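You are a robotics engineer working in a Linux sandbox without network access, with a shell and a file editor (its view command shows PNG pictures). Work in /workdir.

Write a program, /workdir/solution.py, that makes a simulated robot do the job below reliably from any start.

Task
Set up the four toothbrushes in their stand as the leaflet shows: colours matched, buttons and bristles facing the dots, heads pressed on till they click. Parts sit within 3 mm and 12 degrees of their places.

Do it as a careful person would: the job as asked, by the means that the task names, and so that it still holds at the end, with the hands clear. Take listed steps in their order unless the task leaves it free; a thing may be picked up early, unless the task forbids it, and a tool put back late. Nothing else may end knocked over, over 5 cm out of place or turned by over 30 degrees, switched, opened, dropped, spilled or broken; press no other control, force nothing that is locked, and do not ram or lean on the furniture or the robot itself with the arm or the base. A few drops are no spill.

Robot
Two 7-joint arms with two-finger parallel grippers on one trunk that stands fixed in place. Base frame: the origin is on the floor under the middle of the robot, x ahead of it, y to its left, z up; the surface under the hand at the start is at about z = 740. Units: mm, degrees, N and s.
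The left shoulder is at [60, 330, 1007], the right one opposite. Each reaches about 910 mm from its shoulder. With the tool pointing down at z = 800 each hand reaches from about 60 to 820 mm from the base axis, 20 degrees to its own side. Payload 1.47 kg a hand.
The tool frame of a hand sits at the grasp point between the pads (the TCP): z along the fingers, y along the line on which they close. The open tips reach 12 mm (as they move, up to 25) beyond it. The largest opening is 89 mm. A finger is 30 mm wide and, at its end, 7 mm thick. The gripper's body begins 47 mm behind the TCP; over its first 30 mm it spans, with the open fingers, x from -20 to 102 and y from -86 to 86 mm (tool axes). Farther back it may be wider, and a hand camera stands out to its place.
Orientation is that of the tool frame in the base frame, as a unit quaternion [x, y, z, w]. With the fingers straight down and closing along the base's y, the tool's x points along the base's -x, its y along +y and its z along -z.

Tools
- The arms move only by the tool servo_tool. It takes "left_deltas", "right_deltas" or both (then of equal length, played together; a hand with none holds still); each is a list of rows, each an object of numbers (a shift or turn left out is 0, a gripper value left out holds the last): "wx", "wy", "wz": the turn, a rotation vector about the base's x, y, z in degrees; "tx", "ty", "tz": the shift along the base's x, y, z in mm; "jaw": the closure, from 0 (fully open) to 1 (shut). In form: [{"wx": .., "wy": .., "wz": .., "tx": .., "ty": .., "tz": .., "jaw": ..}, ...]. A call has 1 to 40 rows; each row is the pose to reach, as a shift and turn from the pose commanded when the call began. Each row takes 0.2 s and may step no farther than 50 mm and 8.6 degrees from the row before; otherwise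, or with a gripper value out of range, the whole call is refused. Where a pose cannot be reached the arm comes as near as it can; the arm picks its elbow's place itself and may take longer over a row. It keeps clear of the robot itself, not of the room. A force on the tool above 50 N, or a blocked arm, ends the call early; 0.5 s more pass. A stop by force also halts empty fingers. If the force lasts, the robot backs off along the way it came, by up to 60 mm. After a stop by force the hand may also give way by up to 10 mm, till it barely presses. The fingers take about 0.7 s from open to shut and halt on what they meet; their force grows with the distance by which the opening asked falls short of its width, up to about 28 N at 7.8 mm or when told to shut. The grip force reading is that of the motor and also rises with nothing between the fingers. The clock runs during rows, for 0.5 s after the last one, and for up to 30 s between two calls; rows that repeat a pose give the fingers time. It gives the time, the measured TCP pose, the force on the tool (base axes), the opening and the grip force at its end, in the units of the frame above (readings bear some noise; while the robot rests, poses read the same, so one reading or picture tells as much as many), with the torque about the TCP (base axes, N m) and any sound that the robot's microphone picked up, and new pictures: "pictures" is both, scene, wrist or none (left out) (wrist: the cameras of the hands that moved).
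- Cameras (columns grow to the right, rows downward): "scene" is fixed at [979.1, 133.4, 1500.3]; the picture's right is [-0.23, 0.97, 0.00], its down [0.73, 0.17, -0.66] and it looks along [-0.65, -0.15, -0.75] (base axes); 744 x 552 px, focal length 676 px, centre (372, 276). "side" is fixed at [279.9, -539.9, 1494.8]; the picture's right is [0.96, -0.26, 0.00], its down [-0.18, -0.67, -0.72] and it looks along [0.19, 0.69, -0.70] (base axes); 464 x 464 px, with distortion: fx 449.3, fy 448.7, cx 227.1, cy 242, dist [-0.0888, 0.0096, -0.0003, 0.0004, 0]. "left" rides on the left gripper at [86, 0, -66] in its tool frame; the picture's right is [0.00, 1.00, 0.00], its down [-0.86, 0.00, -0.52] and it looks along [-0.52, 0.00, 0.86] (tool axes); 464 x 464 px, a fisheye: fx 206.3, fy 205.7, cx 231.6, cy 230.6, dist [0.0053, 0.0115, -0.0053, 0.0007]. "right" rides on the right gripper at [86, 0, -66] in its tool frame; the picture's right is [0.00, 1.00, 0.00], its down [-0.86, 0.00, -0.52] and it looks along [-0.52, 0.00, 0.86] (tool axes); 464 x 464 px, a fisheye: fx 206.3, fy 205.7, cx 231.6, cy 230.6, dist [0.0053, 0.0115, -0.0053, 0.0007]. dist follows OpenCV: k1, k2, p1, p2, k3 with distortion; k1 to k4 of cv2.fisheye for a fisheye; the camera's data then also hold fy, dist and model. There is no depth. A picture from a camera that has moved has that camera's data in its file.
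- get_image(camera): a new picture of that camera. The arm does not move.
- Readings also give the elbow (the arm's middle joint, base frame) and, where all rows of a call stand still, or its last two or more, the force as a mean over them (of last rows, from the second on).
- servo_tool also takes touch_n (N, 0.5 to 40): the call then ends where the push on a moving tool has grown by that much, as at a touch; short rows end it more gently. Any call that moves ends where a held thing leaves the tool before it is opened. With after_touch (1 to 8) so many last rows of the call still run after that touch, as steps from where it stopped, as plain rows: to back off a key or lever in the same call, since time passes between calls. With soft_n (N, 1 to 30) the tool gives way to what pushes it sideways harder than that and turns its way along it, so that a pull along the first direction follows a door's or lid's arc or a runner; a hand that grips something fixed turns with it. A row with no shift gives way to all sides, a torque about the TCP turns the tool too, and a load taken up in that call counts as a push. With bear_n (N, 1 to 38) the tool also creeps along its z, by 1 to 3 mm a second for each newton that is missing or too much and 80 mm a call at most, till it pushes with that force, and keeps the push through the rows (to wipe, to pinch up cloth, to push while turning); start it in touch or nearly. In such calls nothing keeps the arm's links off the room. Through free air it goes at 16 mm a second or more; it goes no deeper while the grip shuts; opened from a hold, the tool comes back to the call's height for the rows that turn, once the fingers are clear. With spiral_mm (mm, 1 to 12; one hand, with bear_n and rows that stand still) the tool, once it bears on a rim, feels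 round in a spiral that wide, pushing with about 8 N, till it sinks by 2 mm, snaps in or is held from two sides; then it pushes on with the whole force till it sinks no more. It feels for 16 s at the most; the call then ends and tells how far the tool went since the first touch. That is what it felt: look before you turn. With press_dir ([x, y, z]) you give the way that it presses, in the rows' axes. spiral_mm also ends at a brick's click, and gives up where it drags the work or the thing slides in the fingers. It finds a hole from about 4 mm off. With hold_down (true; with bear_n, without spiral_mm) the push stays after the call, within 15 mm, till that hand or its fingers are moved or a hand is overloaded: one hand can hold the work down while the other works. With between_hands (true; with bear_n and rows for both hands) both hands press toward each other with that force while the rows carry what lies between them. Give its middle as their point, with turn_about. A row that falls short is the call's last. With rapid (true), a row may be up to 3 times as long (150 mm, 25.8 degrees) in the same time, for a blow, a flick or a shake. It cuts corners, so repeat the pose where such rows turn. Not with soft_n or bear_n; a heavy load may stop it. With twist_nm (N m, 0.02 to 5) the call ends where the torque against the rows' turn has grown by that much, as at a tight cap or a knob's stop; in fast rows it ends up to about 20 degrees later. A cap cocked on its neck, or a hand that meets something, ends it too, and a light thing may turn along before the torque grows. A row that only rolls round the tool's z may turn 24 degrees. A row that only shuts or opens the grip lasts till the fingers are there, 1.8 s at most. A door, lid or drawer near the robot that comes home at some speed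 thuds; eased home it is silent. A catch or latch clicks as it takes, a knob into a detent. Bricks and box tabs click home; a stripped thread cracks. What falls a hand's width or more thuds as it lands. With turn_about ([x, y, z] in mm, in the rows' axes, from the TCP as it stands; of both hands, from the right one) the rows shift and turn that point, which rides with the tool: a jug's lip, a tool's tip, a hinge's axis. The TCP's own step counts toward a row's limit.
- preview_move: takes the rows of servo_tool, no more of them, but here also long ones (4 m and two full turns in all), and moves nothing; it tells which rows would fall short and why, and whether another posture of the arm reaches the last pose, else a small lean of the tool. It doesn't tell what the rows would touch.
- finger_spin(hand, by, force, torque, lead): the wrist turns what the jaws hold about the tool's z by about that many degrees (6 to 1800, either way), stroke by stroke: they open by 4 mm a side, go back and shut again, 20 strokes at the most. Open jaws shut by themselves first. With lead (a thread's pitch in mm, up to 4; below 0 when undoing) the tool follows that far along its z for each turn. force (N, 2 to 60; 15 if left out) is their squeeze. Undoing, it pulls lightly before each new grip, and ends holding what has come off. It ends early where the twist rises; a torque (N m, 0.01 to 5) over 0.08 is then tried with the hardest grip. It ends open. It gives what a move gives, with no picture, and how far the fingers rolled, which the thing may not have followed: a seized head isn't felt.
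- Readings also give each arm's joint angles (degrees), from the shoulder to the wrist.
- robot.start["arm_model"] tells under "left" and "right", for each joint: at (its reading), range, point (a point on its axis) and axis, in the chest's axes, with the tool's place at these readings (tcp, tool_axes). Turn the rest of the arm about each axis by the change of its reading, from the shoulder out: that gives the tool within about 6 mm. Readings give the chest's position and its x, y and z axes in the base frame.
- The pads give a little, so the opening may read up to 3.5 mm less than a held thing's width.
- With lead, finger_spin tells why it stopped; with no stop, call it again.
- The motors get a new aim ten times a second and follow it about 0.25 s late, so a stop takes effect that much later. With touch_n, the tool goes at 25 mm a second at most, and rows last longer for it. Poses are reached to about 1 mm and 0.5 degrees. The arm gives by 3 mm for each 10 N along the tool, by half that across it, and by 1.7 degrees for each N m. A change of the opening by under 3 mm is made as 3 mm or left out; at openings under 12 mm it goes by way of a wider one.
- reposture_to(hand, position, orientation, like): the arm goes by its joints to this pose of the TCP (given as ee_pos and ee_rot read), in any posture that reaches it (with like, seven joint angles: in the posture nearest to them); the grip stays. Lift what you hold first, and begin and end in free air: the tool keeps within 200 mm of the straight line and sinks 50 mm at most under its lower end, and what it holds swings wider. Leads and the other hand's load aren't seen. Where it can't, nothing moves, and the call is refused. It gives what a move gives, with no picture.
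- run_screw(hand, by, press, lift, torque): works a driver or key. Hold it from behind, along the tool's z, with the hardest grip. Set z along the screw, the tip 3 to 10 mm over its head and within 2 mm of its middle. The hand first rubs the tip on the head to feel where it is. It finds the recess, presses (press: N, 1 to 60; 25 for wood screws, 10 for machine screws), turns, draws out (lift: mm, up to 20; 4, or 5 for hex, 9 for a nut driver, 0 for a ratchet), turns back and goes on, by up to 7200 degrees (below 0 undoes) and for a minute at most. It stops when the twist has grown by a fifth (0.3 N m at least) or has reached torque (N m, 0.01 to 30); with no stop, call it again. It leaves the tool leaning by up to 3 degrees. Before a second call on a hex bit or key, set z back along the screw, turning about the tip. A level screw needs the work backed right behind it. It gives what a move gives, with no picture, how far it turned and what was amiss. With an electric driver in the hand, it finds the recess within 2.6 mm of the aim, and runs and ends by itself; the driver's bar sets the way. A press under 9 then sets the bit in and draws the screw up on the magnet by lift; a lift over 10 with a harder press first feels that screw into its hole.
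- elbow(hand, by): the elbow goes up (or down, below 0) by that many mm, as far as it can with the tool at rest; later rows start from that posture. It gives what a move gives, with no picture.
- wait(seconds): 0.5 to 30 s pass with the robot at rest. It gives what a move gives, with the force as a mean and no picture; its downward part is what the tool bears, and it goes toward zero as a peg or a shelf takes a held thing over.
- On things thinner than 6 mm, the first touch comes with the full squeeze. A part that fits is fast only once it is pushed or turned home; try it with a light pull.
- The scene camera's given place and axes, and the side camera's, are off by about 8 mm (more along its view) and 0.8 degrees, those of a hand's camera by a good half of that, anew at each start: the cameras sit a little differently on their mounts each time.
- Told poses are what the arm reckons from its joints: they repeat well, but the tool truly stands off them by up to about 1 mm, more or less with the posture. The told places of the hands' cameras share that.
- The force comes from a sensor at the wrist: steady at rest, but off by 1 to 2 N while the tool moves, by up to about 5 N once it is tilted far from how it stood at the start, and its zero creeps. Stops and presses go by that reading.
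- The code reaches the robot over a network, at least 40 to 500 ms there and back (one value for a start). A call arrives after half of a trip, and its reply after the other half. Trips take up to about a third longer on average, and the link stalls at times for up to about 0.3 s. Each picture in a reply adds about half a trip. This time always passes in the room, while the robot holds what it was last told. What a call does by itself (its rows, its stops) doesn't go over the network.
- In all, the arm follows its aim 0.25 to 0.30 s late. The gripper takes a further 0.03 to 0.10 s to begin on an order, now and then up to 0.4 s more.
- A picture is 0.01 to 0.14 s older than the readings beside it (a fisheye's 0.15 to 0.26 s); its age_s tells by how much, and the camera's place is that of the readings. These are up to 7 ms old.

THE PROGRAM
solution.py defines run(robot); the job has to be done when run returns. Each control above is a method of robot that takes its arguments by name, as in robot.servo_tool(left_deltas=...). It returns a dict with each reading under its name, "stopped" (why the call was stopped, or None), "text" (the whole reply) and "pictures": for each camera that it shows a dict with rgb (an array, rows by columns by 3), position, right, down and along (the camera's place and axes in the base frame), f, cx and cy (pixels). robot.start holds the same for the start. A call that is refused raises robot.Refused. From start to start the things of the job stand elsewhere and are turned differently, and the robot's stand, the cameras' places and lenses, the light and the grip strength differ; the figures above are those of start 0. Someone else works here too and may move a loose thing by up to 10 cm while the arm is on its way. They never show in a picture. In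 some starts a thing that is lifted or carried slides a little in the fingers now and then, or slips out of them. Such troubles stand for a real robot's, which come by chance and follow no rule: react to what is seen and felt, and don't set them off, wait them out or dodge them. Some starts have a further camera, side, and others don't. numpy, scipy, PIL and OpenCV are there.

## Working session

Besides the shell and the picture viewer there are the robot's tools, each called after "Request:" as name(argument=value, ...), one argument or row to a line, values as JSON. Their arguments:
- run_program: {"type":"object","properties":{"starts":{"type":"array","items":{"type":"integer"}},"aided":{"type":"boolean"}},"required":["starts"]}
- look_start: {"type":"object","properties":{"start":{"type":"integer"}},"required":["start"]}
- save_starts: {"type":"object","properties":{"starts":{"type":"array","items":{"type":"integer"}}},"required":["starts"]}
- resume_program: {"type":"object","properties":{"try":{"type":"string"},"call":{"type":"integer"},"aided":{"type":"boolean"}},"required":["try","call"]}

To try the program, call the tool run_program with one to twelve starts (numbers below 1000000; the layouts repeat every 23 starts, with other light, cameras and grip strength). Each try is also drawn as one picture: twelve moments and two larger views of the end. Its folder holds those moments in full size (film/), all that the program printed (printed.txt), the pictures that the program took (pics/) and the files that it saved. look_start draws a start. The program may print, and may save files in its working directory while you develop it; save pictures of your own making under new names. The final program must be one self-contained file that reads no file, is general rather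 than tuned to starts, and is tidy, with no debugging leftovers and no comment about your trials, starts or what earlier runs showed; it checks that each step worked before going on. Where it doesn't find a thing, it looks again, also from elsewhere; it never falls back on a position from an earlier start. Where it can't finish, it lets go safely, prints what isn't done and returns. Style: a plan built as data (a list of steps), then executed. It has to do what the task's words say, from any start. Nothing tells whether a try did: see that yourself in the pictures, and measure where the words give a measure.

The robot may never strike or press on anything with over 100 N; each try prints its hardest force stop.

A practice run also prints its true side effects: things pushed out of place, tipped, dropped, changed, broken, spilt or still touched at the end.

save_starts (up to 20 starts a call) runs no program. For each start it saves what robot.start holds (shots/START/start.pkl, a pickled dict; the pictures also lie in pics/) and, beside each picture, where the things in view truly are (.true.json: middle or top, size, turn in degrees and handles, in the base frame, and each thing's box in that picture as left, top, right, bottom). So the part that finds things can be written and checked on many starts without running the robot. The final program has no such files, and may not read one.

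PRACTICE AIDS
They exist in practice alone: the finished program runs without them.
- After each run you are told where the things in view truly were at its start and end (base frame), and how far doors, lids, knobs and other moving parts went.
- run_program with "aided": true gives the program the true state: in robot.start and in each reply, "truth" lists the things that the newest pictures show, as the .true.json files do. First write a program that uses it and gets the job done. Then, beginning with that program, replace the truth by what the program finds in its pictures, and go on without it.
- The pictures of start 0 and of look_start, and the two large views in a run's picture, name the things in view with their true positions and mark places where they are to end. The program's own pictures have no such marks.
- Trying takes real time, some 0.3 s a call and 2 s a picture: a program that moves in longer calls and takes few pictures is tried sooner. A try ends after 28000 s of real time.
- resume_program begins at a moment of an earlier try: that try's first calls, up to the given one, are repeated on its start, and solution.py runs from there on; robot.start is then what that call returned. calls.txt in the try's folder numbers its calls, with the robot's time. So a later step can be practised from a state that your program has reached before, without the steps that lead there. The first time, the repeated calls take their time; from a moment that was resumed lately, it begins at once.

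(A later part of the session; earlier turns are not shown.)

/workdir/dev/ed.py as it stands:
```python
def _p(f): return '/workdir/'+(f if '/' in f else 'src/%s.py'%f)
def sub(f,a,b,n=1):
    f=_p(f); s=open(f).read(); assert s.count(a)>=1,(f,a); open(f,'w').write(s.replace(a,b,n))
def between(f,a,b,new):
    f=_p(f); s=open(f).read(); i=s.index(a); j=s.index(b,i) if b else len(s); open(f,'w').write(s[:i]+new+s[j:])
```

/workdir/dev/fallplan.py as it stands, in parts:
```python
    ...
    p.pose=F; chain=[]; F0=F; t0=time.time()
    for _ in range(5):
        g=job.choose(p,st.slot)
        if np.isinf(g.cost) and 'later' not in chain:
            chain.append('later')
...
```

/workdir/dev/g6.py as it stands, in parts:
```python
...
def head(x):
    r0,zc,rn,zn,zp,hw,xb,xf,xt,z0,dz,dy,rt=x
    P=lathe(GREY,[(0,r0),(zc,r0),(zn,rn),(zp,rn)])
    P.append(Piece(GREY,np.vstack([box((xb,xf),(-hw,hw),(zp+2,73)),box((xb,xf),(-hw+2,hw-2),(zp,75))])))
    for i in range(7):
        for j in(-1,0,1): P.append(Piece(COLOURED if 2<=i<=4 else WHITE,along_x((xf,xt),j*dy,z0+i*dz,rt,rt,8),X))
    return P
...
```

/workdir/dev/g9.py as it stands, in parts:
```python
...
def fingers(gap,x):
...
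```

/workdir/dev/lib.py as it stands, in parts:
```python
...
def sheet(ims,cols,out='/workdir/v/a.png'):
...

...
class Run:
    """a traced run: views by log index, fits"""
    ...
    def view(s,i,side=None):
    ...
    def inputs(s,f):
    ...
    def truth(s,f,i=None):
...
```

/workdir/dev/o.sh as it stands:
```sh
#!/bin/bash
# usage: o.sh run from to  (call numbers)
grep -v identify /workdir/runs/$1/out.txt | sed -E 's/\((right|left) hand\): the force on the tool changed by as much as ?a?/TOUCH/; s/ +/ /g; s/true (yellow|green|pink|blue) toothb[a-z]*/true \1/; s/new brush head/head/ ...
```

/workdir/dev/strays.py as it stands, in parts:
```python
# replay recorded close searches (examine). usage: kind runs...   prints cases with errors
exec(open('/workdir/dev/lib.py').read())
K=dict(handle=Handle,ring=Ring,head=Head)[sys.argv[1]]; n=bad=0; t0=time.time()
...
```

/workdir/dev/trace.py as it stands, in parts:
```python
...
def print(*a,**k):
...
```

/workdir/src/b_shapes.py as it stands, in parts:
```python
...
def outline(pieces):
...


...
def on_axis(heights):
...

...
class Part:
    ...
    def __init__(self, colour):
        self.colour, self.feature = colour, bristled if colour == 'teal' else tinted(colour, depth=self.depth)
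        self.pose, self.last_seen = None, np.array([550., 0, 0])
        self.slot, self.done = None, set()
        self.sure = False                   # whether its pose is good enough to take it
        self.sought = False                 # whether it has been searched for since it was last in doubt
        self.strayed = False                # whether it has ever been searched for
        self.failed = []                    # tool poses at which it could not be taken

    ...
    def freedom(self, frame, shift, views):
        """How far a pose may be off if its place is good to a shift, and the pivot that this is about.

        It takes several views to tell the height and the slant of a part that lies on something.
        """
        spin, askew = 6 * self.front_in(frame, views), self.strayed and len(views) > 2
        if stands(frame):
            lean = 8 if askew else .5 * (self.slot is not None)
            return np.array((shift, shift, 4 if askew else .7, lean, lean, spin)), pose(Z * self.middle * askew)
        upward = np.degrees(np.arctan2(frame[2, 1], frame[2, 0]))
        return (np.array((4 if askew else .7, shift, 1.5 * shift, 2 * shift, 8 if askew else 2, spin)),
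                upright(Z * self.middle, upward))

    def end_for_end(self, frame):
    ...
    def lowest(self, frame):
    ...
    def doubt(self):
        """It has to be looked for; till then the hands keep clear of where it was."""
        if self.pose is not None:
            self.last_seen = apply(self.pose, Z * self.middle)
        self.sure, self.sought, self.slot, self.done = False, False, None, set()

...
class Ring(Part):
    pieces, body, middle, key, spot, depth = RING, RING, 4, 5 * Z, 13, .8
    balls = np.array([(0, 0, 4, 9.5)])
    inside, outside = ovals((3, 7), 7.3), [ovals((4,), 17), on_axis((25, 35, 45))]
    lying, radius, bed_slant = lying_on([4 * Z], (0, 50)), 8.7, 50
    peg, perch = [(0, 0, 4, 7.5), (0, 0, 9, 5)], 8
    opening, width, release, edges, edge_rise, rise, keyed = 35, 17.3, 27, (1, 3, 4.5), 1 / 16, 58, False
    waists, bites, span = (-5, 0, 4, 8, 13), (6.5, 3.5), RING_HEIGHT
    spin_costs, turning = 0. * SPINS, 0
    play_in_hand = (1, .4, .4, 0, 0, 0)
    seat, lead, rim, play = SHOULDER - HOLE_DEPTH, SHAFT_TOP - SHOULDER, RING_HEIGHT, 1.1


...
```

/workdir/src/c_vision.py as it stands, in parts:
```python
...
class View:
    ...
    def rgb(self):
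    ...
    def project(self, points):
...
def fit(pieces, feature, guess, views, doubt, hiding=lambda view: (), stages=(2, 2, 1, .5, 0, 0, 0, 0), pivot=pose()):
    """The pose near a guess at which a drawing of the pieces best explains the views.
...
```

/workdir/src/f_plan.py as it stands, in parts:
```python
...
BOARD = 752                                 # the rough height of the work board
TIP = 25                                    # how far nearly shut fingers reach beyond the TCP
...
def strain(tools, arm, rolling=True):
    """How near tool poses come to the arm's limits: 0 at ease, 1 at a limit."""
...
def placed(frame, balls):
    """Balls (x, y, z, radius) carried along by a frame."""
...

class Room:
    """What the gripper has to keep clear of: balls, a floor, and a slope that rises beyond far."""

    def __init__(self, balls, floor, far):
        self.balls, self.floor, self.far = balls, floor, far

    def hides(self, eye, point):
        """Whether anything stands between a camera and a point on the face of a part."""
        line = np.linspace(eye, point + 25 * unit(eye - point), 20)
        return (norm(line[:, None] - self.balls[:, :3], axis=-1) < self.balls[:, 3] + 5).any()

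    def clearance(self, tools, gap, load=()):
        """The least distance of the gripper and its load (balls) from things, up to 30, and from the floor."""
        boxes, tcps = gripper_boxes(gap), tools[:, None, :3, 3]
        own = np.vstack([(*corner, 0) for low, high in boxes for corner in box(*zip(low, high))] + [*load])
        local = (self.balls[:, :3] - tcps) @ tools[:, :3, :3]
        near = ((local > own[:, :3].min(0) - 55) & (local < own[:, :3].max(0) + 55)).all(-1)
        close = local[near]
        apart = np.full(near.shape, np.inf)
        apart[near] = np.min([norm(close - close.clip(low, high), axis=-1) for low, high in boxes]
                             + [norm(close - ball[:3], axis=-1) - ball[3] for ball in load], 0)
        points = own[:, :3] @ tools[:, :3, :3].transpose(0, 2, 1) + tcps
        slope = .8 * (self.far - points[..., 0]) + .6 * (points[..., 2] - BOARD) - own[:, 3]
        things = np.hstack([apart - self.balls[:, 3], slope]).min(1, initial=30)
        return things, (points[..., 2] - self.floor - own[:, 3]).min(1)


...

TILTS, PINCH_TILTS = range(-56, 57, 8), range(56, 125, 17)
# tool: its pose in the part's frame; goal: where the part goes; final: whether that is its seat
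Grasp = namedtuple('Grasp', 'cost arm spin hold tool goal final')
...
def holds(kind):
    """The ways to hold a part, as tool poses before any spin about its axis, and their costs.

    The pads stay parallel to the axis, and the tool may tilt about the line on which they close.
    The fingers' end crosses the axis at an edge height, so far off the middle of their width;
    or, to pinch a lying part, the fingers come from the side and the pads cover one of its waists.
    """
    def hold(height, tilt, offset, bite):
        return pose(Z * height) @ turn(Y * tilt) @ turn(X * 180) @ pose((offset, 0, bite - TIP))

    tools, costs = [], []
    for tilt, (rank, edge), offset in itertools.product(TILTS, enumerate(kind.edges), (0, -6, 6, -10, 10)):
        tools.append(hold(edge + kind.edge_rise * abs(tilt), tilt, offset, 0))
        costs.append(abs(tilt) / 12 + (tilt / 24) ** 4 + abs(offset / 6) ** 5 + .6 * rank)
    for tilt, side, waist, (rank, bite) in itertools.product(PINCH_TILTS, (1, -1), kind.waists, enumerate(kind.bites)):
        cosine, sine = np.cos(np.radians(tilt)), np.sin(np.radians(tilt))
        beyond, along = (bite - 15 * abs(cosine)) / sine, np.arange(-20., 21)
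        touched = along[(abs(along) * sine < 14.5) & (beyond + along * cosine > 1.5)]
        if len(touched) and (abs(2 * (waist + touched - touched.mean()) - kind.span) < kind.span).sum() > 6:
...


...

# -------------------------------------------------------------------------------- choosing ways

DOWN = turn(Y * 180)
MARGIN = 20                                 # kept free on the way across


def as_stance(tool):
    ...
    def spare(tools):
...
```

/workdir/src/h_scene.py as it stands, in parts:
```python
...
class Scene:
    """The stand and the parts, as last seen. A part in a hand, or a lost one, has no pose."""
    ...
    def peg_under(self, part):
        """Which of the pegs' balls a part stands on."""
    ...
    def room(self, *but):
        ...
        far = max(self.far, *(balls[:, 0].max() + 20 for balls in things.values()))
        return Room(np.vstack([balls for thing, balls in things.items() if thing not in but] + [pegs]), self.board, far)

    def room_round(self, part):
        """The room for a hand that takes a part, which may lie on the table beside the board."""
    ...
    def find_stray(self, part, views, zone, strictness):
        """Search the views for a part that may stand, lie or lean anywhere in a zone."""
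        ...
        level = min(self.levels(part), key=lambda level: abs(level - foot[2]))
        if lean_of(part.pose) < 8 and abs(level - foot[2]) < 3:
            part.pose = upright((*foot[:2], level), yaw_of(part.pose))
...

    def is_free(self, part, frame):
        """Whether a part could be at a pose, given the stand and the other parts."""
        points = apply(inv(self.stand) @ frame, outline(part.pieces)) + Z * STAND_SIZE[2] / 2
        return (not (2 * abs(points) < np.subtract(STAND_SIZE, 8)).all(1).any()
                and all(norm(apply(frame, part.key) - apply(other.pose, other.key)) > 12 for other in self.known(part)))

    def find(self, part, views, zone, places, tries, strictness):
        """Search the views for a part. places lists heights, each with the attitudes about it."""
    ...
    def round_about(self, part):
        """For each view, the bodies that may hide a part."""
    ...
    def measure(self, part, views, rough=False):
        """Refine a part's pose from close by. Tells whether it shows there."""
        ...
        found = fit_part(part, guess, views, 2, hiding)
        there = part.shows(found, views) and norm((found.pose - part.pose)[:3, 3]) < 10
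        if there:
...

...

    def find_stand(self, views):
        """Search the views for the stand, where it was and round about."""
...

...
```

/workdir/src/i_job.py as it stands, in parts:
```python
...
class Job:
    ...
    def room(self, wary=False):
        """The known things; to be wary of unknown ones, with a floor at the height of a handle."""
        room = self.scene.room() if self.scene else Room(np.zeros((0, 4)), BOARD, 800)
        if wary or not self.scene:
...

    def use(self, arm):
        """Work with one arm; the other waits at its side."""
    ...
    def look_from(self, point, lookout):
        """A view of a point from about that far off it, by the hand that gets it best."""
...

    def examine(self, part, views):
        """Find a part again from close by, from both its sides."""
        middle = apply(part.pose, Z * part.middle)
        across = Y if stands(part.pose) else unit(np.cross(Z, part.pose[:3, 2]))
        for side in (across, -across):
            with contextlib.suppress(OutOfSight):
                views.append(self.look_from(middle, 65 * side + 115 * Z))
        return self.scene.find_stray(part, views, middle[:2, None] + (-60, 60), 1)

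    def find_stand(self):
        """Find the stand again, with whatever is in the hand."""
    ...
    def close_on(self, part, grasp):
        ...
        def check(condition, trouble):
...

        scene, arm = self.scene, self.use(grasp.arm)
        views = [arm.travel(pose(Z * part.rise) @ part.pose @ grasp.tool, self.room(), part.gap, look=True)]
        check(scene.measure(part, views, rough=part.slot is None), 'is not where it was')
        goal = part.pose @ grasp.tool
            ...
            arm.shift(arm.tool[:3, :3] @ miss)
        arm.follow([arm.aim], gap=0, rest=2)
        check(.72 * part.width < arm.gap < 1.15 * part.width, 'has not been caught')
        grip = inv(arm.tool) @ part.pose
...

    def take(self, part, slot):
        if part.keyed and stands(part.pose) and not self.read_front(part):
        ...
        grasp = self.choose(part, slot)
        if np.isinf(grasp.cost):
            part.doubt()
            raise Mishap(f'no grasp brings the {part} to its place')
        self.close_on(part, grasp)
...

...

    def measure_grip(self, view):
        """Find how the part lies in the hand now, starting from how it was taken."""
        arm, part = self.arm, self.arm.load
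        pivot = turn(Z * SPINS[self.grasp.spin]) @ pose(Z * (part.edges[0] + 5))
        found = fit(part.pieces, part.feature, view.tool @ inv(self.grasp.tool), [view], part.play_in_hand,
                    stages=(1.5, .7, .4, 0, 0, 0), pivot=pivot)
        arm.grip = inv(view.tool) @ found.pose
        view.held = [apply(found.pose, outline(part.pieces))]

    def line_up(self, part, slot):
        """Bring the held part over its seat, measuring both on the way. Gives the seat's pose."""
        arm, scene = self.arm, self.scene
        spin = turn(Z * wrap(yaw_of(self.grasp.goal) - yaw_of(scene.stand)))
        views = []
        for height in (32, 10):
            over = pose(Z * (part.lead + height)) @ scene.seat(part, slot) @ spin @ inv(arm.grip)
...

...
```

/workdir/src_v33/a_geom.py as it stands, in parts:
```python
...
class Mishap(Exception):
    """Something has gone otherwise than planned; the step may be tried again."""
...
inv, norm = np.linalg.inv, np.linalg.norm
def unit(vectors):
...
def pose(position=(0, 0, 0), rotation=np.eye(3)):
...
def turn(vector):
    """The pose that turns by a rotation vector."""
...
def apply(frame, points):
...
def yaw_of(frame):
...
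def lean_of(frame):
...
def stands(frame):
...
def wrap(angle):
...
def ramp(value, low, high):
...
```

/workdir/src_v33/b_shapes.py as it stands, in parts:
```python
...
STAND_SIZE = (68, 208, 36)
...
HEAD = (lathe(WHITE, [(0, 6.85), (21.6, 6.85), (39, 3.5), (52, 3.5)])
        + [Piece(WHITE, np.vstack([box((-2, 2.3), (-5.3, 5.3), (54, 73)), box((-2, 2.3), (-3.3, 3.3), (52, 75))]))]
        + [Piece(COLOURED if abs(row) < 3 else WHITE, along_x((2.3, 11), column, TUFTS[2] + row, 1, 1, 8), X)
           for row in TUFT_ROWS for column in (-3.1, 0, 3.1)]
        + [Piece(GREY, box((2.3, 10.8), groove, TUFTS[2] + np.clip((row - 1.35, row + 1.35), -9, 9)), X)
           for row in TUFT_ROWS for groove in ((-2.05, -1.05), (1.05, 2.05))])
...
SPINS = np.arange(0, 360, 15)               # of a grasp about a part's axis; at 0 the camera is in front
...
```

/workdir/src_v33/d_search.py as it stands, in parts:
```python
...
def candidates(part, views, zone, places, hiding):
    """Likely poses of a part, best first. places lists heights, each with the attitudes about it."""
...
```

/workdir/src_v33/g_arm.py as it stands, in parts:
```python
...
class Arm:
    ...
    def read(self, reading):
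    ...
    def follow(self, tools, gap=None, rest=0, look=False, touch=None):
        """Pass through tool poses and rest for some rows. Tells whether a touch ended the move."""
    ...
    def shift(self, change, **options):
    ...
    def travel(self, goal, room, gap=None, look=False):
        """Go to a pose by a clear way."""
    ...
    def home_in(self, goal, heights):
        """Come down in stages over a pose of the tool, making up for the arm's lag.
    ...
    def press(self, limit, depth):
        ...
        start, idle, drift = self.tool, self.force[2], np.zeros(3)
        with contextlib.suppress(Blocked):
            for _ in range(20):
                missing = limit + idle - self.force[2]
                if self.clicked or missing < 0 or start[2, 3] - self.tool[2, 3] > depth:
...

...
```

```bash
cd /workdir; cat > /tmp/e5.py <<'EOF'
import sys; sys.path.insert(0,'/workdir/dev')
from ed import *
sub('b_shapes',"35, 17.3, 27, (1, 3, 4.5), 1 / 16","35, 17.3, 27, (1, 2.2, 3.4), 1 / 16")
sub('b_shapes',"lean = 8 if askew else .5 * (self.slot is not None)","lean = 8 if askew and lean_of(frame) > 1 else .5 * (self.slot is not None)")
sub('b_shapes',"""        self.failed = [] ""","""        self.views = []                     # those in which it was examined as it lies now
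        self.failed = [] """)
sub('b_shapes',"self.sure, self.sought, self.slot, self.done = False, False, None, set()","self.sure, self.sought, self.views, self.slot, self.done = False, False, [], None, set()")
sub('f_plan',"""        tools.append(hold(edge + kind.edge_rise * abs(tilt), tilt, offset, 0))
        costs.append(abs(tilt) / 12 + (tilt / 24) ** 4 + abs(offset / 6) ** 5 + .6 * rank)
""","""        height = edge + kind.edge_rise * abs(tilt)
        if kind.span - height > 3:
            tools.append(hold(height, tilt, offset, 0))
            costs.append(abs(tilt) / 12 + (tilt / 24) ** 4 + abs(offset / 6) ** 5 + .6 * rank
                         + 8 * ramp(kind.span - height, 5, 3))
""")
sub('h_scene',"if lean_of(part.pose) < 8 and abs","if lean_of(part.pose) < (18 if isinstance(part, Ring) else 8) and abs")
sub('h_scene',"and norm((found.pose - part.pose)[:3, 3]) < 10","and norm((found.pose - part.pose) @ (0, 0, part.middle, 1)) < 10")
between('i_job',"    def examine(","    def find_stand(",'''    def examine(self, part, views):
        """Find a part again from close by, from both its sides."""
        middle = apply(part.pose, Z * part.middle)
        across = Y if stands(part.pose) else unit(np.cross(Z, part.pose[:3, 2]))
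        for side in (across, -across):
            with contextlib.suppress(OutOfSight):
                part.views.append(self.look_from(middle, 65 * side + 115 * Z))
        return self.scene.find_stray(part, views + part.views, middle[:2, None] + (-60, 60), 1)

''')
sub('i_job',"views = [arm.travel(pose(Z * part.rise) @ part.pose @ grasp.tool, self.room(), part.gap, look=True)]\n        check(scene.measure(part, views, rough=part.slot is None), 'is not where it was')",
 "views = part.views + [arm.travel(pose(Z * part.rise) @ part.pose @ grasp.tool, self.room(), part.gap, look=True)]\n        check(scene.measure(part, views, rough=part.slot is None and not part.views), 'is not where it was')")
sub('i_job',"        arm.follow([arm.aim], gap=0, rest=2)\n        check(","        with contextlib.suppress(Blocked):\n            arm.follow([arm.aim], gap=0, rest=2)\n        check(")
EOF
python3 /tmp/e5.py
cat > /tmp/d.py <<'EOF'
exec(open('/workdir/dev/lib.py').read())
R=Run(sys.argv[1]); ims=[]
_id=identify
def identify(p,g,*a):
    f=_id(p,g,*a); print('  guess',apply(g,Z*66).round(),g[:3,2].round(1),'->',apply(f.pose,Z*66).round(),f.pose[:3,2].round(2),'m%.2f s%.2f'%(f.match,f.sharp)); return f
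for r in R.D['strays']:
    if r['call'] not in map(int,sys.argv[2:]): continue
    sc=Scene(r['scene']['stand'],r['scene']['colours']); vars(sc).update(r['scene']); p=sc.parts[r['part']]
    for q,(a,b,c) in zip(sc.parts,r['parts']): q.pose,q.slot,q.strayed=a,b,c
    views=[R.view(*v) for v in r['views']]; print(r['call'],[(t['centre'],t['yaw']) for t in R.L[r['call']-1][1]['truth'] if p.colour+' toothb' in t['name']])
    sc.find_stray(p,views,r['zone'],1); ims+=[v.rgb.clip(0,255).astype(np.uint8)[60:400,60:400] for v in views[-2:]]
sheet(ims,4,'/workdir/v/a.png')
EOF
python3 /tmp/d.py 023_start68 42 52
```

```text
42 [([576.0, 2.0, 763.0], -93.0)]
  guess [610.   2. 776.] [ 1.  -0.1  0. ] -> [604.   1. 763.] [ 1.   -0.04  0.01] m0.78 s0.81
  guess [601.   1. 776.] [ 1.  -0.1  0.2] -> [604.   1. 763.] [ 1.   -0.04  0.01] m0.78 s0.81
  guess [617.   2. 766.] [ 1.  -0.1 -0.2] -> [608.   1. 763.] [ 1.   -0.04  0.  ] m0.75 s0.76
  guess [620.  -0. 758.] [ 0.9 -0.1 -0.5] -> [611.   0. 763.] [ 1.   -0.05 -0.02] m0.72 s0.75
  guess [601.  -1. 743.] [ 1.  -0.1 -0.2] -> [604.   1. 763.] [ 1.   -0.04  0.01] m0.77 s0.81
  guess [601.   1. 770.] [ 1.  -0.1  0.2] -> [604.   1. 763.] [ 1.   -0.04  0.01] m0.78 s0.81
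52 [([576.0, 2.0, 763.0], -93.0)]
  guess [610.  -0. 776.] [ 1.  -0.1  0. ] -> [604.  -1. 763.] [ 1.   -0.05  0.01] m0.84 s0.80
  guess [596.   1. 768.] [ 1.  -0.1  0. ] -> [604.  -1. 764.] [ 1.   -0.05  0.02] m0.82 s0.80
  guess [586.  -3. 791.] [-0.9 -0.2  0.5] -> [579.  -4. 774.] [-0.96 -0.08  0.29] m0.76 s0.82
  guess [616.  -0. 764.] [ 0.9 -0.  -0.5] -> [606.  -1. 763.] [ 1.   -0.05 -0.  ] m0.84 s0.80
  guess [601.   3. 758.] [ 1.  -0.1 -0.2] -> [604.  -1. 764.] [ 1.   -0.05  0.02] m0.82 s0.80
  guess [613.  -1. 774.] [ 1.  -0.1  0.2] -> [605.  -1. 764.] [ 1.   -0.05  0.01] m0.83 s0.80
  guess [606.  -2. 766.] [ 1.   0.1 -0.3] -> [604.  -1. 764.] [ 1.   -0.05  0.01] m0.83 s0.80
```

View /workdir/v/a.png

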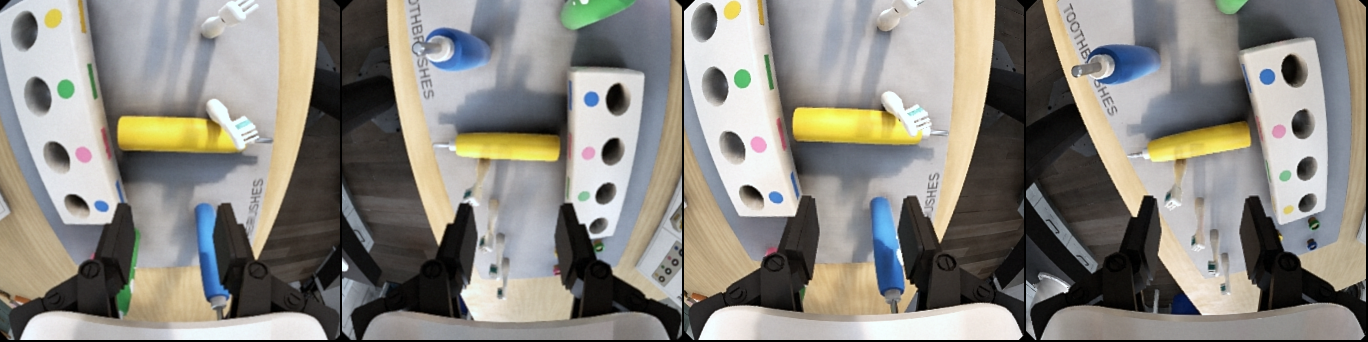

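```bash
cd /workdir; cat > /tmp/e6.py <<'EOF'
import sys; sys.path.insert(0,'/workdir/dev')
from ed import *
between('h_scene',"    def find(self, part","    def round_about(",'''    def find(self, part, views, zone, places, tries, strictness):
        """Search the views for a part. places lists heights, each with the attitudes about it."""
        def fitted(guess):
            return identify(part, guess, views, self.hiding(apply(guess, part.key), part))

        def passes(found, strictness):
            return found.match > strictness * part.least_match and found.sharp > .45 and self.is_free(part, found.pose)

        fits = []
        hiding = self.hiding(None, part, stand=isinstance(part, Ring) and not part.strayed)
        for guess in candidates(part, views, zone, places, hiding)[:tries]:
            fits.append(fitted(guess))
            if len(places) == 1 and passes(fits[-1], 1):
                break
        if fits and isinstance(part, Handle) and not stands(best := max(fits, key=merit).pose):
            fits.append(fitted(part.end_for_end(best)))
        fits = [found for found in fits if passes(found, strictness)]
        if fits:
            part.pose, part.sure = max(fits, key=merit).pose, True
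        return bool(fits)

''')
EOF
python3 /tmp/e6.py; g(){ sh dev/o.sh $1 $2 $3 | grep -v "look_at\|/use\|raise_elbow\|search\|stray .* 3 " | cut -c1-150; }; g 023_start69 336 380 | grep -v "^[0-9]* . t[0-9]* \(travel\|close_on\)" | tail -50
```

```text
336 l t1027 recover [453.4 -17.4 873.7 8.5 -9.8 9.9] F[-0.1 -0.6 0.5] g0.0/23 
 stray teal head 5 [475 -8 781] lean 45 true head [476 -10] yaw-68 tilt47 z[750 814]
== take teal head slot 3
 grasp right cost 82 tilt 48 at [-4 -1 5] final
 measure HEAD [451.5 -8.7 754.0] yaw-14 lean44.9 d[1.8 0.4 -0.4][-0.0 0.0 0.0] m0.04 s0.78 true head [476 -10] yaw-68 tilt47 z[750 814]
 measure HEAD [451.3 -8.7 754.8] yaw-14 lean44.9 d[-0.7 -0.2 0.4][-0.0 0.0 0.0] m0.05 s0.68 true head [476 -10] yaw-68 tilt47 z[750 814]
347 r t1081 take [450.2 -8.9 814.7 0.7 -3.1 1.3] F[0.1 0.9 0.5] g13.6/28 held [451.0 -8.6 784.5]
 measure_grip HEAD [525.2 -46.2 924.9] yaw117 lean1.0 d[-0.5 0.0 0.4][-0.8 0.3 -0.4] m0.03 s0.68 true head [528 -46] yaw57 tilt2 z[924 1000]
 measure_handle RINGED_HANDLE [529.1 -48.1 761.7] yaw177 lean0.0 d[-2.5 1.6 0.9][0.0 0.0 0.0] m0.88 s0.89 true yellow [527 -46] yaw177 tilt0 z[762 894
350 r t1095 line_up/give [544.1 -64.1 924.7 35.2 32.2 133.1] F[0.2 0.8 0.5] g13.6/28 held [529.0 -47.7 904.1]
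 measure_grip HEAD [529.4 -48.0 904.1] yaw117 lean0.1 d[0.1 0.1 0.3][-0.6 0.1 -0.4] m0.03 s0.66 true head [531 -48] yaw57 tilt2 z[903 979]
 measure_handle RINGED_HANDLE [529.3 -48.2 761.6] yaw177 lean0.0 d[-0.1 0.1 -0.1][0.0 0.0 0.0] m0.88 s0.88 true yellow [527 -46] yaw177 tilt0 z[762 89
 seat [529.3 -48.2 873.6] cost 56.0 tilt 48 spin 195
351 r t1096 home_in/feel_in [543.8 -64.1 918.9 35.2 32.2 133.1] F[0.0 1.1 0.6] g13.6/28 held [529.1 -48.1 898.3]
352 r t1097 home_in/feel_in [543.9 -64.3 916.7 35.2 32.2 133.1] F[0.2 0.9 0.5] g13.6/28 held [529.2 -48.3 896.1]
353 r t1098 home_in/feel_in [544.0 -64.1 915.2 35.2 32.2 133.1] F[0.2 1.0 1.2] g13.6/28 TOUCH held [529.3 -48.1 894.6]
354 r t1099 feel_in [544.0 -64.3 920.3 35.2 32.2 133.1] F[0.1 0.8 0.2] g13.6/28 held [529.3 -48.3 899.7]
355 r t1100 home_in/feel_in [544.3 -65.0 919.1 35.0 32.8 133.3] F[0.0 0.9 0.6] g13.6/28 held [529.3 -49.1 898.6]
356 r t1101 home_in/feel_in [545.5 -64.9 916.6 34.8 32.9 133.5] F[0.1 1.0 0.7] g13.6/28 held [530.5 -49.1 896.1]
357 r t1102 home_in/feel_in [545.6 -64.7 915.0 34.9 32.9 133.4] F[0.0 0.6 1.4] g13.6/28 TOUCH held [530.6 -48.9 894.5]
358 r t1103 feel_in [545.2 -64.9 920.2 35.0 32.8 133.3] F[0.2 0.9 0.6] g13.6/28 held [530.2 -49.0 899.7]
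359 r t1104 home_in/feel_in [544.2 -65.2 919.5 35.3 32.1 133.1] F[-0.1 1.0 0.7] g13.6/28 held [529.5 -49.1 898.9]
360 r t1105 home_in/feel_in [544.4 -65.1 916.7 35.2 32.2 133.1] F[0.0 1.0 0.7] g13.6/28 held [529.7 -49.1 896.1]
361 r t1106 home_in/feel_in [544.6 -64.9 915.2 35.2 32.2 133.1] F[0.0 0.8 1.0] g13.6/28 TOUCH held [529.9 -48.9 894.6]
362 r t1107 feel_in [544.8 -65.4 920.5 35.3 32.1 133.1] F[0.0 0.8 0.4] g13.6/27 held [530.1 -49.3 899.9]
363 r t1108 home_in/feel_in [545.1 -66.4 919.3 35.2 32.2 133.1] F[0.0 1.0 0.5] g13.6/28 held [530.4 -50.4 898.7]
364 r t1109 home_in/feel_in [544.5 -65.2 916.9 35.2 32.2 133.1] F[0.1 1.1 0.8] g13.6/28 held [529.8 -49.2 896.3]
365 r t1110 home_in/feel_in [544.7 -65.2 915.2 35.4 32.4 133.2] F[-0.2 0.7 1.4] g13.6/28 TOUCH held [529.9 -49.1 894.7]
366 r t1111 feel_in [544.9 -65.4 920.5 35.5 32.2 133.0] F[0.1 0.9 0.6] g13.6/28 held [530.2 -49.3 900.0]
367 r t1112 home_in/feel_in [545.0 -66.6 918.9 35.4 32.4 133.2] F[0.1 1.2 0.5] g13.6/28 held [530.2 -50.5 898.4]
368 r t1113 home_in/feel_in [545.5 -65.1 916.9 35.5 32.4 133.2] F[0.2 1.0 0.7] g13.6/28 held [530.8 -49.0 896.4]
369 r t1114 home_in/feel_in [545.9 -65.3 915.1 35.4 32.4 133.2] F[0.0 0.6 1.4] g13.6/28 TOUCH held [531.1 -49.2 894.6]
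370 r t1115 feel_in [545.9 -65.3 920.4 35.3 32.3 133.2] F[0.1 0.9 0.8] g13.6/28 held [531.2 -49.2 899.8]
371 r t1116 home_in/feel_in [545.1 -66.3 919.0 34.9 32.7 132.9] F[0.2 1.2 0.5] g13.1/28 held [530.2 -50.4 898.4]
372 r t1117 home_in/feel_in [545.1 -66.4 916.1 34.9 32.7 132.9] F[0.1 0.8 0.5] g13.1/28 held [530.2 -50.5 895.5]
373 r t1119 home_in/feel_in [545.4 -65.3 895.5 34.9 32.7 132.9] F[0.0 0.9 1.8] g13.1/28 TOUCH held [530.5 -49.4 874.9]
374 r t1121 let_go/give [544.7 -65.9 895.4 34.9 32.7 132.9] F[0.1 1.1 0.7] g29.6/0 
375 r t1122 let_go/give [545.0 -65.8 975.3 34.9 32.7 132.9] F[0.1 1.0 0.5] g29.6/0 
== face 3
 measure HEAD [530.7 -49.7 875.0] yaw116 lean0.1 d[-0.4 -0.0 0.0][0.1 0.0 -1.2] m0.00 s0.18 true head [528 6] yaw178 tilt0 z[874 949]
 front False
 measure HEAD [530.6 -49.4 874.6] yaw-13 lean0.4 d[0.1 0.0 -0.3][-0.0 0.4 0.3] m0.00 s0.27 true head [528 6] yaw178 tilt0 z[874 949]
 front False
 measure HEAD [531.0 -48.1 874.9] yaw-145 lean0.1 d[-1.1 -0.9 -0.0][0.1 -0.0 1.2] m0.00 s0.26 true head [528 6] yaw178 tilt0 z[874 949]
 front False
!! doubt_slot 3
!! find_stand
 measure_stand STAND_TOP [524.5 31.4 788.2] yaw177 lean0.0 d[0.4 -0.3 0.0][0.0 0.0 -0.0] m0.93 s0.92 true stand [525 32] yaw177 tilt0 z[752 788]
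```

```bash
cd /workdir; cat dev/cu.py | head -20; for r in 023_start69 023_start70 023_start71 023_start73 023_start68; do sh dev/o.sh $r 0 999 | grep -B4 "^ seat.*tilt [345]" | grep -v "^--\|line_up" | cut -c1-150 | awk '/measure_grip/{a=$0} /measure_handle/{b=$0} /seat/{if (a ~ /HEAD/) {print a; print b; print $0}}'; done
```

```text
# close-up head yaw bench: collect
exec(open('/workdir/dev/lib.py').read())
D=[]
for d in sorted(glob.glob('runs/02[0-9]_start*')):
    if not os.path.exists(d+'/fits.pkl'): continue
    R=Run(os.path.basename(d)); F=[f for f in R.fits if f['name']=='HEAD' and f['who']=='measure' and len(f['views'])==1 and f['guess'][2,3]>860]
    for a,b,c in zip(F,F[1:],F[2:]):
        if b['call']==c['call'] and b['call']==a['call']+1:
            v,h=R.inputs(b); v0,h0=R.inputs(a); t=R.truth(b)
            if t and norm(np.array(t['centre'][:2])-b['guess'][:2,3])<6:
                for x in v+v0: x.picture={k:w for k,w in x.picture.items()}
                D.append(dict(run=R.name,call=b['call'],guess=a['guess'],far=v0[0],hfar=h0(v0[0]),near=v[0],hnear=h(v[0]),true=wrap(t['yaw']-90),t=t,first=yaw_of(a['fit'][0]),last=yaw_of(c['fit'][0])))
pickle.dump(D,open('dev/cu.pkl','wb'))
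e1=np.array([wrap(d['first']-d['true']) for d in D]); e2=np.array([wrap(d['last']-d['true']) for d in D])
print(len(D),'first',e1.mean(),e1.std(),np.percentile(abs(e1),(50,90,99)),'close',e2.mean(),e2.std(),np.percentile(abs(e2),(50,90,99)))
print([(d['run'][-2:],d['call'],round(a),round(b)) for d,a,b in zip(D,e1,e2) if max(abs(a),abs(b))>4.5])
 measure_grip HEAD [529.4 -48.0 904.1] yaw117 lean0.1 d[0.1 0.1 0.3][-0.6 0.1 -0.4] m0.03 s0.66 true head [531 -48] yaw57 tilt2 z[903 979]
 measure_handle RINGED_HANDLE [529.3 -48.2 761.6] yaw177 lean0.0 d[-0.1 0.1 -0.1][0.0 0.0 0.0] m0.88 s0.88 true yellow [527 -46] yaw177 tilt0 z[762 89
 seat [529.3 -48.2 873.6] cost 56.0 tilt 48 spin 195
 measure_grip HEAD [528.0 -47.8 903.1] yaw-109 lean0.8 d[0.6 0.2 0.1][-0.3 0.8 0.6] m0.66 s0.73 true head [527 -53] yaw-98 tilt3 z[901 977]
 measure_handle RINGED_HANDLE [528.0 -47.9 761.0] yaw177 lean0.0 d[0.0 -0.1 -0.3][0.0 0.0 0.0] m0.93 s0.91 true yellow [527 -46] yaw176 tilt0 z[762 89
 seat [528.0 -47.9 873.0] cost 83.8 tilt 53 spin 30
 measure_grip HEAD [527.3 -46.7 903.4] yaw-108 lean0.1 d[-1.0 0.1 -0.3][0.4 -1.4 1.0] m0.87 s0.73 true head [524 -48] yaw-105 tilt8 z[902 979]
 measure_handle RINGED_HANDLE [527.8 -46.4 761.5] yaw177 lean0.0 d[-0.0 -0.1 -0.1][0.0 0.0 0.0] m0.91 s0.92 true yellow [527 -46] yaw176 tilt0 z[762 8
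 seat [527.8 -46.4 873.5] cost 67.9 tilt 43 spin 285
 measure_grip HEAD [714.1 -65.9 902.0] yaw59 lean0.8 d[-0.2 0.4 0.8][0.3 -0.2 -0.9] m0.57 s0.87 true head [715 -64] yaw57 tilt2 z[903 978]
 measure_handle RINGED_HANDLE [714.0 -64.0 759.9] yaw59 lean0.0 d[0.2 0.1 0.0][0.0 0.0 -0.0] m0.91 s0.90 true pink [714 -65] yaw61 tilt0 z[762 894]
 seat [714.0 -64.0 871.9] cost 16.7 tilt 32 spin 45
 measure_grip HEAD [669.2 -37.9 902.1] yaw74 lean0.2 d[-1.3 0.4 -0.8][-0.3 -0.3 -0.0] m0.00 s0.41 true head [666 -51] yaw73 tilt23 z[902 978]
 measure_handle RINGED_HANDLE [669.3 -38.0 760.1] yaw59 lean0.0 d[0.4 0.2 -0.0][0.0 0.0 -0.0] m0.89 s0.91 true green [670 -38] yaw58 tilt0 z[762 894]
 seat [669.3 -38.0 872.1] cost 74.3 tilt 54 spin 0
 measure_grip HEAD [668.9 -38.8 901.4] yaw90 lean0.4 d[-0.5 0.2 0.4][-0.0 -0.7 -1.3] m0.83 s0.79 true head [669 -37] yaw89 tilt3 z[902 978]
 measure_handle RINGED_HANDLE [669.5 -38.6 759.7] yaw60 lean0.0 d[-0.1 0.0 -0.1][0.0 0.0 0.0] m0.91 s0.91 true green [670 -39] yaw60 tilt0 z[762 894]
 seat [669.5 -38.6 871.7] cost 54.2 tilt 46 spin 0
```

```bash
cd /workdir; cat > /tmp/d.py <<'EOF'
exec(open('/workdir/dev/lib.py').read())
ims=[]
for run in ('023_start69','023_start70','022_start59'):
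  R=Run(run)
  for f in R.fits:
    if f['who']!='measure_grip' or f['name']!='HEAD': continue
    v,h=R.inputs(f); g=inv(v[0].tool)@f['guess']
    if 180-lean_of(g)<38: continue
    t=R.truth(f); F=f['fit']; e=lambda P:str((apply(P,(2,0,37.5))-t['centre']).round(1))+' lean %.0f yaw %.0f'%(lean_of(P),wrap(yaw_of(P)-t['yaw']+90))
    pv=f['pivot']; fits=[fit(HEAD,bristled,f['guess']@pv@turn(Y*a)@inv(pv),v,(1.5,.4,2,1,5,8),stages=(1.5,1,.7,.4,0,0,0,0),pivot=pv) for a in range(-24,25,8)]
    b=max(fits,key=merit)
    print(run[-2:],f['call'],'tilt %.0f'%((180-lean_of(g))*np.sign(g[0,2])),'true lean',t['tilt'],'old',e(F[0]),'s%.2f'%F[3],'new',e(b.pose),'m%.2f s%.2f'%(b.match,b.sharp))
    if len(ims)<1 or f['call']>last+3:
        I=v[0].rgb.clip(0,255).astype(np.uint8).copy()
        for P,c in((F[0],(255,0,0)),(b.pose,(0,255,0))):
            for u in v[0].project(apply(P,on_axis((0,21.6,52,75)))): cv2.circle(I,tuple(np.int32(u)),2,c,-1)
        ims.append(I[100:420,100:360])
    last=f['call']
sheet(ims[:6],6,'/workdir/v/a.png')
EOF
python3 /tmp/d.py
```

```text
69 349 tilt -48 true lean 2 old [-3.2  2.   0.4] lean 1 yaw 60 s0.68 new [-1.   1.2  0.5] lean 3 yaw 18 m0.57 s0.86
69 350 tilt -48 true lean 2 old [-2.6  1.7  0.6] lean 0 yaw 60 s0.66 new [-0.4  0.9  0.7] lean 3 yaw 18 m0.58 s0.83
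69 400 tilt -53 true lean 3 old [-0.4  2.9  1.6] lean 1 yaw -10 s0.68 new [-0.3  3.3  1.8] lean 0 yaw 0 m0.82 s0.74
69 401 tilt -53 true lean 3 old [0.1 2.9 1.6] lean 1 yaw -11 s0.73 new [0.3 3.1 1.7] lean 2 yaw -1 m0.83 s0.72
69 460 tilt -43 true lean 9 old [3.2 0.2 0.5] lean 1 yaw -3 s0.72 new [3.  0.2 0.5] lean 4 yaw 3 m0.87 s0.75
69 461 tilt -43 true lean 8 old [ 2.7 -0.5 -0.1] lean 0 yaw -3 s0.73 new [ 1.8 -0.4 -0. ] lean 7 yaw -1 m0.78 s0.80
70 280 tilt -54 true lean 24 old [ 4.2 14.7  0.1] lean 0 yaw 1 s0.41 new [ 1.5  4.9 -2.2] lean 26 yaw 2 m0.75 s0.73
70 281 tilt -54 true lean 23 old [ 3.9 14.9 -0.4] lean 0 yaw 1 s0.41 new [ 1.3  5.2 -2.6] lean 27 yaw 3 m0.74 s0.74
70 399 tilt -39 true lean 2 old [ 0.4 -0.3 -1.2] lean 0 yaw -1 s0.88 new [ 0.4 -0.7 -1.3] lean 2 yaw -2 m0.78 s0.89
70 509 tilt -46 true lean 4 old [-0.2  0.3 -0.4] lean 1 yaw 1 s0.77 new [-0.3 -0.1  0.1] lean 5 yaw -1 m0.82 s0.79
70 510 tilt -46 true lean 3 old [-0.   0.4 -1.1] lean 0 yaw 1 s0.79 new [-0.   0.1 -0.9] lean 1 yaw 0 m0.83 s0.80
59 540 tilt -48 true lean 4 old [-0.7 -1.3 -0.4] lean 3 yaw 6 s0.81 new [-0.6 -1.1 -0.5] lean 4 yaw -4 m0.79 s0.86
59 541 tilt -48 true lean 1 old [-1.4 -0.6 -0.3] lean 0 yaw 7 s0.85 new [-1.2 -0.5 -0.3] lean 1 yaw 2 m0.83 s0.85
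```

View /workdir/v/a.png

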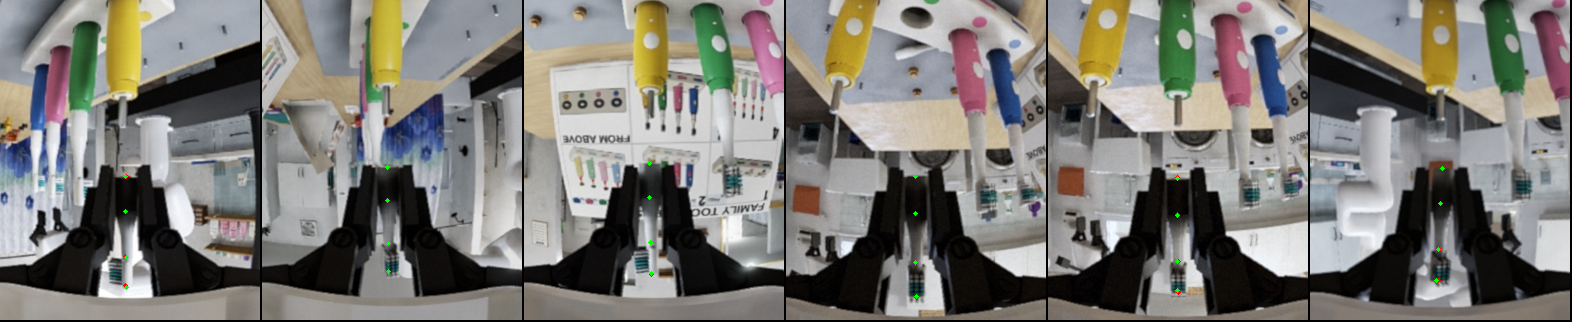

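```bash
cd /workdir; cat dev/bx.py; head -20 exp/top.py; sed -n '/^def tip_reach/,/^def gripper_boxes/p' src/c_vision.py; sed -n 225,232p runs/023_start73/calls.txt | cut -c1-120
```

```text
import glob,sys
t='\n\n'.join(open(f).read() for f in sorted(glob.glob('/workdir/src/[a-i]_*.py'))+sys.argv[1:])
open('/workdir/solution.py','w').write(t)

def run(robot):
    side='left'
    a=Arm.__new__(Arm); a.robot=robot; a.side=side; a.load=None; a.clicked=False; a.read(robot.start); a.aim=a.tool
    def say(tag):
        o=a.reading
        tr=[t for t in o.get('truth',[]) if norm(np.array(t['centre'][:2])-a.tool[:2,3])<20 and ('head' in t['name'] or 'handle' in t['name'])]
        print(tag,as_stance(a.tool).round(1),a.force,o[side+'_moment'],a.gap,o.get('heard') or '',[(t['centre'][:2],t['yaw'],t['tilt'],t['foot_top_z'][0]) for t in tr])
    say('start')
    a.shift(Z*2); a.aim=a.tool; a.follow([a.aim],gap=30,rest=1); say('open')
    a.shift(Z*76,stride=20); a.follow([a.aim],gap=0,rest=2); say('above')
    goal=pose((534.8,108.8,0))@pose(Z*(955+25))@pose(rotation=a.aim[:3,:3])
    a.move(pose(Z*6)@goal); a.move(pose(-Z*5)@goal,stride=3,touch=3); say('touch')
    start=a.tool; drift=np.zeros(3)
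    for k in range(14):
        error=(start-a.tool)[:3,3]*(1,1,0); drift=.7*drift+.4*error
        a.shift(error*.8+drift-Z*3,stride=2); say('press')
        if a.clicked or a.force[2]>42: break
    a.move(pose(Z*25)@a.tool,stride=8,look=True); say('end')
def tip_reach(gap):
    """How far the fingertips stand beyond the TCP at an opening."""
    return np.sqrt(55 ** 2 - (35.5 - (FULL_GAP - gap) / 2) ** 2) - 30


def gripper_boxes(gap):
225 897.5 s servo_tool
226 901.8 s servo_tool
227 907.3 s servo_tool
228 909.8 s servo_tool
229 914.0 s servo_tool
230 918.5 s servo_tool
231 925.6 s servo_tool
232 933.0 s servo_tool
```

```bash
cd /workdir; cat > /tmp/e7.py <<'EOF'
import sys; sys.path.insert(0,'/workdir/dev')
from ed import *
sub('f_plan','''class Room:
    """What the gripper has to keep clear of: balls, a floor, and a slope that rises beyond far."""

    def __init__(self, balls, floor, far):
        self.balls, self.floor, self.far = balls, floor, far
''','''def off_stand(stand, points):
    """How far points are from the stand; inside it, below 0."""
    beyond = abs(apply(inv(stand), points) + Z * STAND_SIZE[2] / 2) - np.divide(STAND_SIZE, 2)
    return norm(beyond.clip(0), axis=-1) + beyond.max(-1).clip(max=0)


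class Room:
    """What the gripper has to keep clear of: balls, the stand, a floor, and a slope that rises beyond far."""

    def __init__(self, balls, stand, floor, far):
        self.balls, self.stand, self.floor, self.far = balls, stand, floor, far

    def round(self, balls):
        """The least distance of some balls from things."""
        return (norm(balls[:, None, :3] - self.balls[:, :3], axis=-1) - balls[:, 3:] - self.balls[:, 3]).min()
''')
sub('f_plan',"""        slope = .8 * (self.far - points[..., 0]) + .6 * (points[..., 2] - BOARD) - own[:, 3]
        things = np.hstack([apart - self.balls[:, 3], slope]).min(1, initial=30)
""","""        slope = .8 * (self.far - points[..., 0]) + .6 * (points[..., 2] - BOARD)
        walls = np.minimum(slope, off_stand(self.stand, points)) - own[:, 3]
        things = np.hstack([apart - self.balls[:, 3], walls]).min(1, initial=30)
""")
sub('f_plan',"Room.round","Room.round") if 0 else None
sub('f_plan',"    def round(self, balls):","    def spare(self, balls):")
sub('f_plan',"""# -------------------------------------------------------------------------------- choosing ways

DOWN = turn(Y * 180)
""",'''def best_drag(part, arms, room):
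    """How the edge of the shut fingertips can draw a part into freer room: the arm, its first and its last pose."""
    balls, top = placed(part.pose, part.balls), apply(part.pose, Z * part.middle)
    top[2] = 2 * top[2] - part.lowest(part.pose)
    ways = np.array([*itertools.product((0, 3, 6) if stands(part.pose) else (0,), (0, 15, 30, 45), (90, -90))])
    shapes = np.array([pose(X * offset) @ turn(Y * tilt) @ pose((-7.8, 0, TIP)) @ turn(Z * spin) @ DOWN
                       for offset, tilt, spin in ways])
    best = np.inf, None
    for frame in (upright(top, yaw) for yaw in SPINS):
        now, midway, then = (room.spare(placed(pose(length * frame[:3, 0]), balls)) for length in (0, DRAG / 2, DRAG))
        if midway > now and min(then, 40) > now + 8:
            ends = np.array([frame @ shapes, frame @ pose(X * DRAG) @ shapes])
            things = np.min([room.clearance(tools, 0)[0] for tools in ends], 0)
            for arm in arms:
                effort = strain(ends, arm).max(0)
                cost = ways @ (1, .1, 0) + 4 * effort ** 2 + 8 * ramp(things, 5, 1) - then
                cost[(things < 1) | (effort > 1)] = np.inf
                best = min(best, (cost.min(), (arm, *ends[:, cost.argmin()])), key=lambda option: option[0])
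    return best[1]


# -------------------------------------------------------------------------------- choosing ways

''')
sub('f_plan',"TILTS, PINCH_TILTS = range(-56, 57, 8), range(56, 125, 17)\n","DOWN = turn(Y * 180)\nTILTS, PINCH_TILTS = range(-56, 57, 8), range(56, 125, 17)\nDRAG = 24                                   # how far a part is drawn out of a corner\n")
sub('h_scene',"+ [pegs]), self.board, far)","+ [pegs]),\n                    self.stand, self.board, far)")
between('h_scene',"        points = apply(inv(self.stand) @ frame","                and all(norm(apply(frame, part.key)","""        return (off_stand(self.stand, apply(frame, outline(part.pieces))).min() > -4
""")
sub('i_job',"Room(np.zeros((0, 4)), BOARD, 800)","Room(np.zeros((0, 4)), pose(), BOARD, 800)")
sub('i_job',"""        if np.isinf(grasp.cost):
            part.doubt()
            raise Mishap(f'no grasp brings""","""        if np.isinf(grasp.cost):
            self.draw_out(part)
            raise Mishap(f'no grasp brings""")
sub('i_job',"    def take(self, part, slot):",'''    def draw_out(self, part):
        """Draw a fallen part away from what is next to it, if a fingertip can; it has to be found again."""
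        low = isinstance(part, Ring) or not stands(part.pose)
        drag = low and not self.scene.peg_under(part).any() and best_drag(part, self.arms, self.scene.room_round(part))
        part.doubt()
        if drag:
            arm, first, last = drag
            self.use(arm).travel(pose(Z * 30) @ first, self.room(), gap=0)
            if arm.home_in(first, (10, 5, -4)) and (arm.tool - first)[2, 3] < 3:
                arm.shift(-2 * Z)
                arm.shift((last - first)[:3, 3], stride=3)
                part.pose = last @ inv(first) @ part.pose
                part.doubt()

    def take(self, part, slot):''')
between('i_job',"    def measure_grip(","    def line_up(",'''    def measure_grip(self, view):
        """Find how the part lies in the hand now, starting from how it was taken.

        One that was taken as it lay may be tilted much more between the fingers.
        """
        arm, part = self.arm, self.arm.load
        pivot = turn(Z * SPINS[self.grasp.spin]) @ pose(Z * (part.edges[0] + 5))
        tilts, play = ([0], part.play_in_hand) if lean_of(self.origin) < 5 else (range(-24, 25, 8), (1.5, .4, 2, 1, 5, 8))
        guesses = [view.tool @ inv(self.grasp.tool) @ pivot @ turn(Y * tilt) @ inv(pivot) for tilt in tilts]
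        found = max((fit(part.pieces, part.feature, guess, [view], play, stages=(1.5, .7, .4, 0, 0, 0), pivot=pivot)
                     for guess in guesses), key=merit)
        arm.grip = inv(view.tool) @ found.pose
        view.held = [apply(found.pose, outline(part.pieces))]

''')
s=open('/workdir/dev/fallplan.py').read()
s=s.replace("        if np.isinf(g.cost) and 'later' not in chain:","        if np.isinf(g.cost) and chain.count('drag')<2 and (dr:=best_drag(p,job.arms,sc.room_round(p))):\n            chain.append('drag'); p.pose=dr[2]@inv(dr[1])@p.pose; continue\n        if np.isinf(g.cost) and 'later' not in chain:").replace("range(5):","range(7):")
open('/workdir/dev/fallplan.py','w').write(s)
EOF
python3 /tmp/e7.py; (python3 dev/fallplan.py head 30 &  python3 dev/fallplan.py ring 60 2; wait)
```

```text
head {'bed seat': 8, 'later none(no take)': 6, 'seat': 9, 'drag bed seat': 3, 'later bed seat': 1, 'drag seat': 2, 'drag drag later seat': 1} 6.8161492347717285
ring {'seat': 37, 'drag seat': 3, 'later drag seat': 3, 'later none(no take)': 15, 'later seat': 2} 15.926738739013672
```

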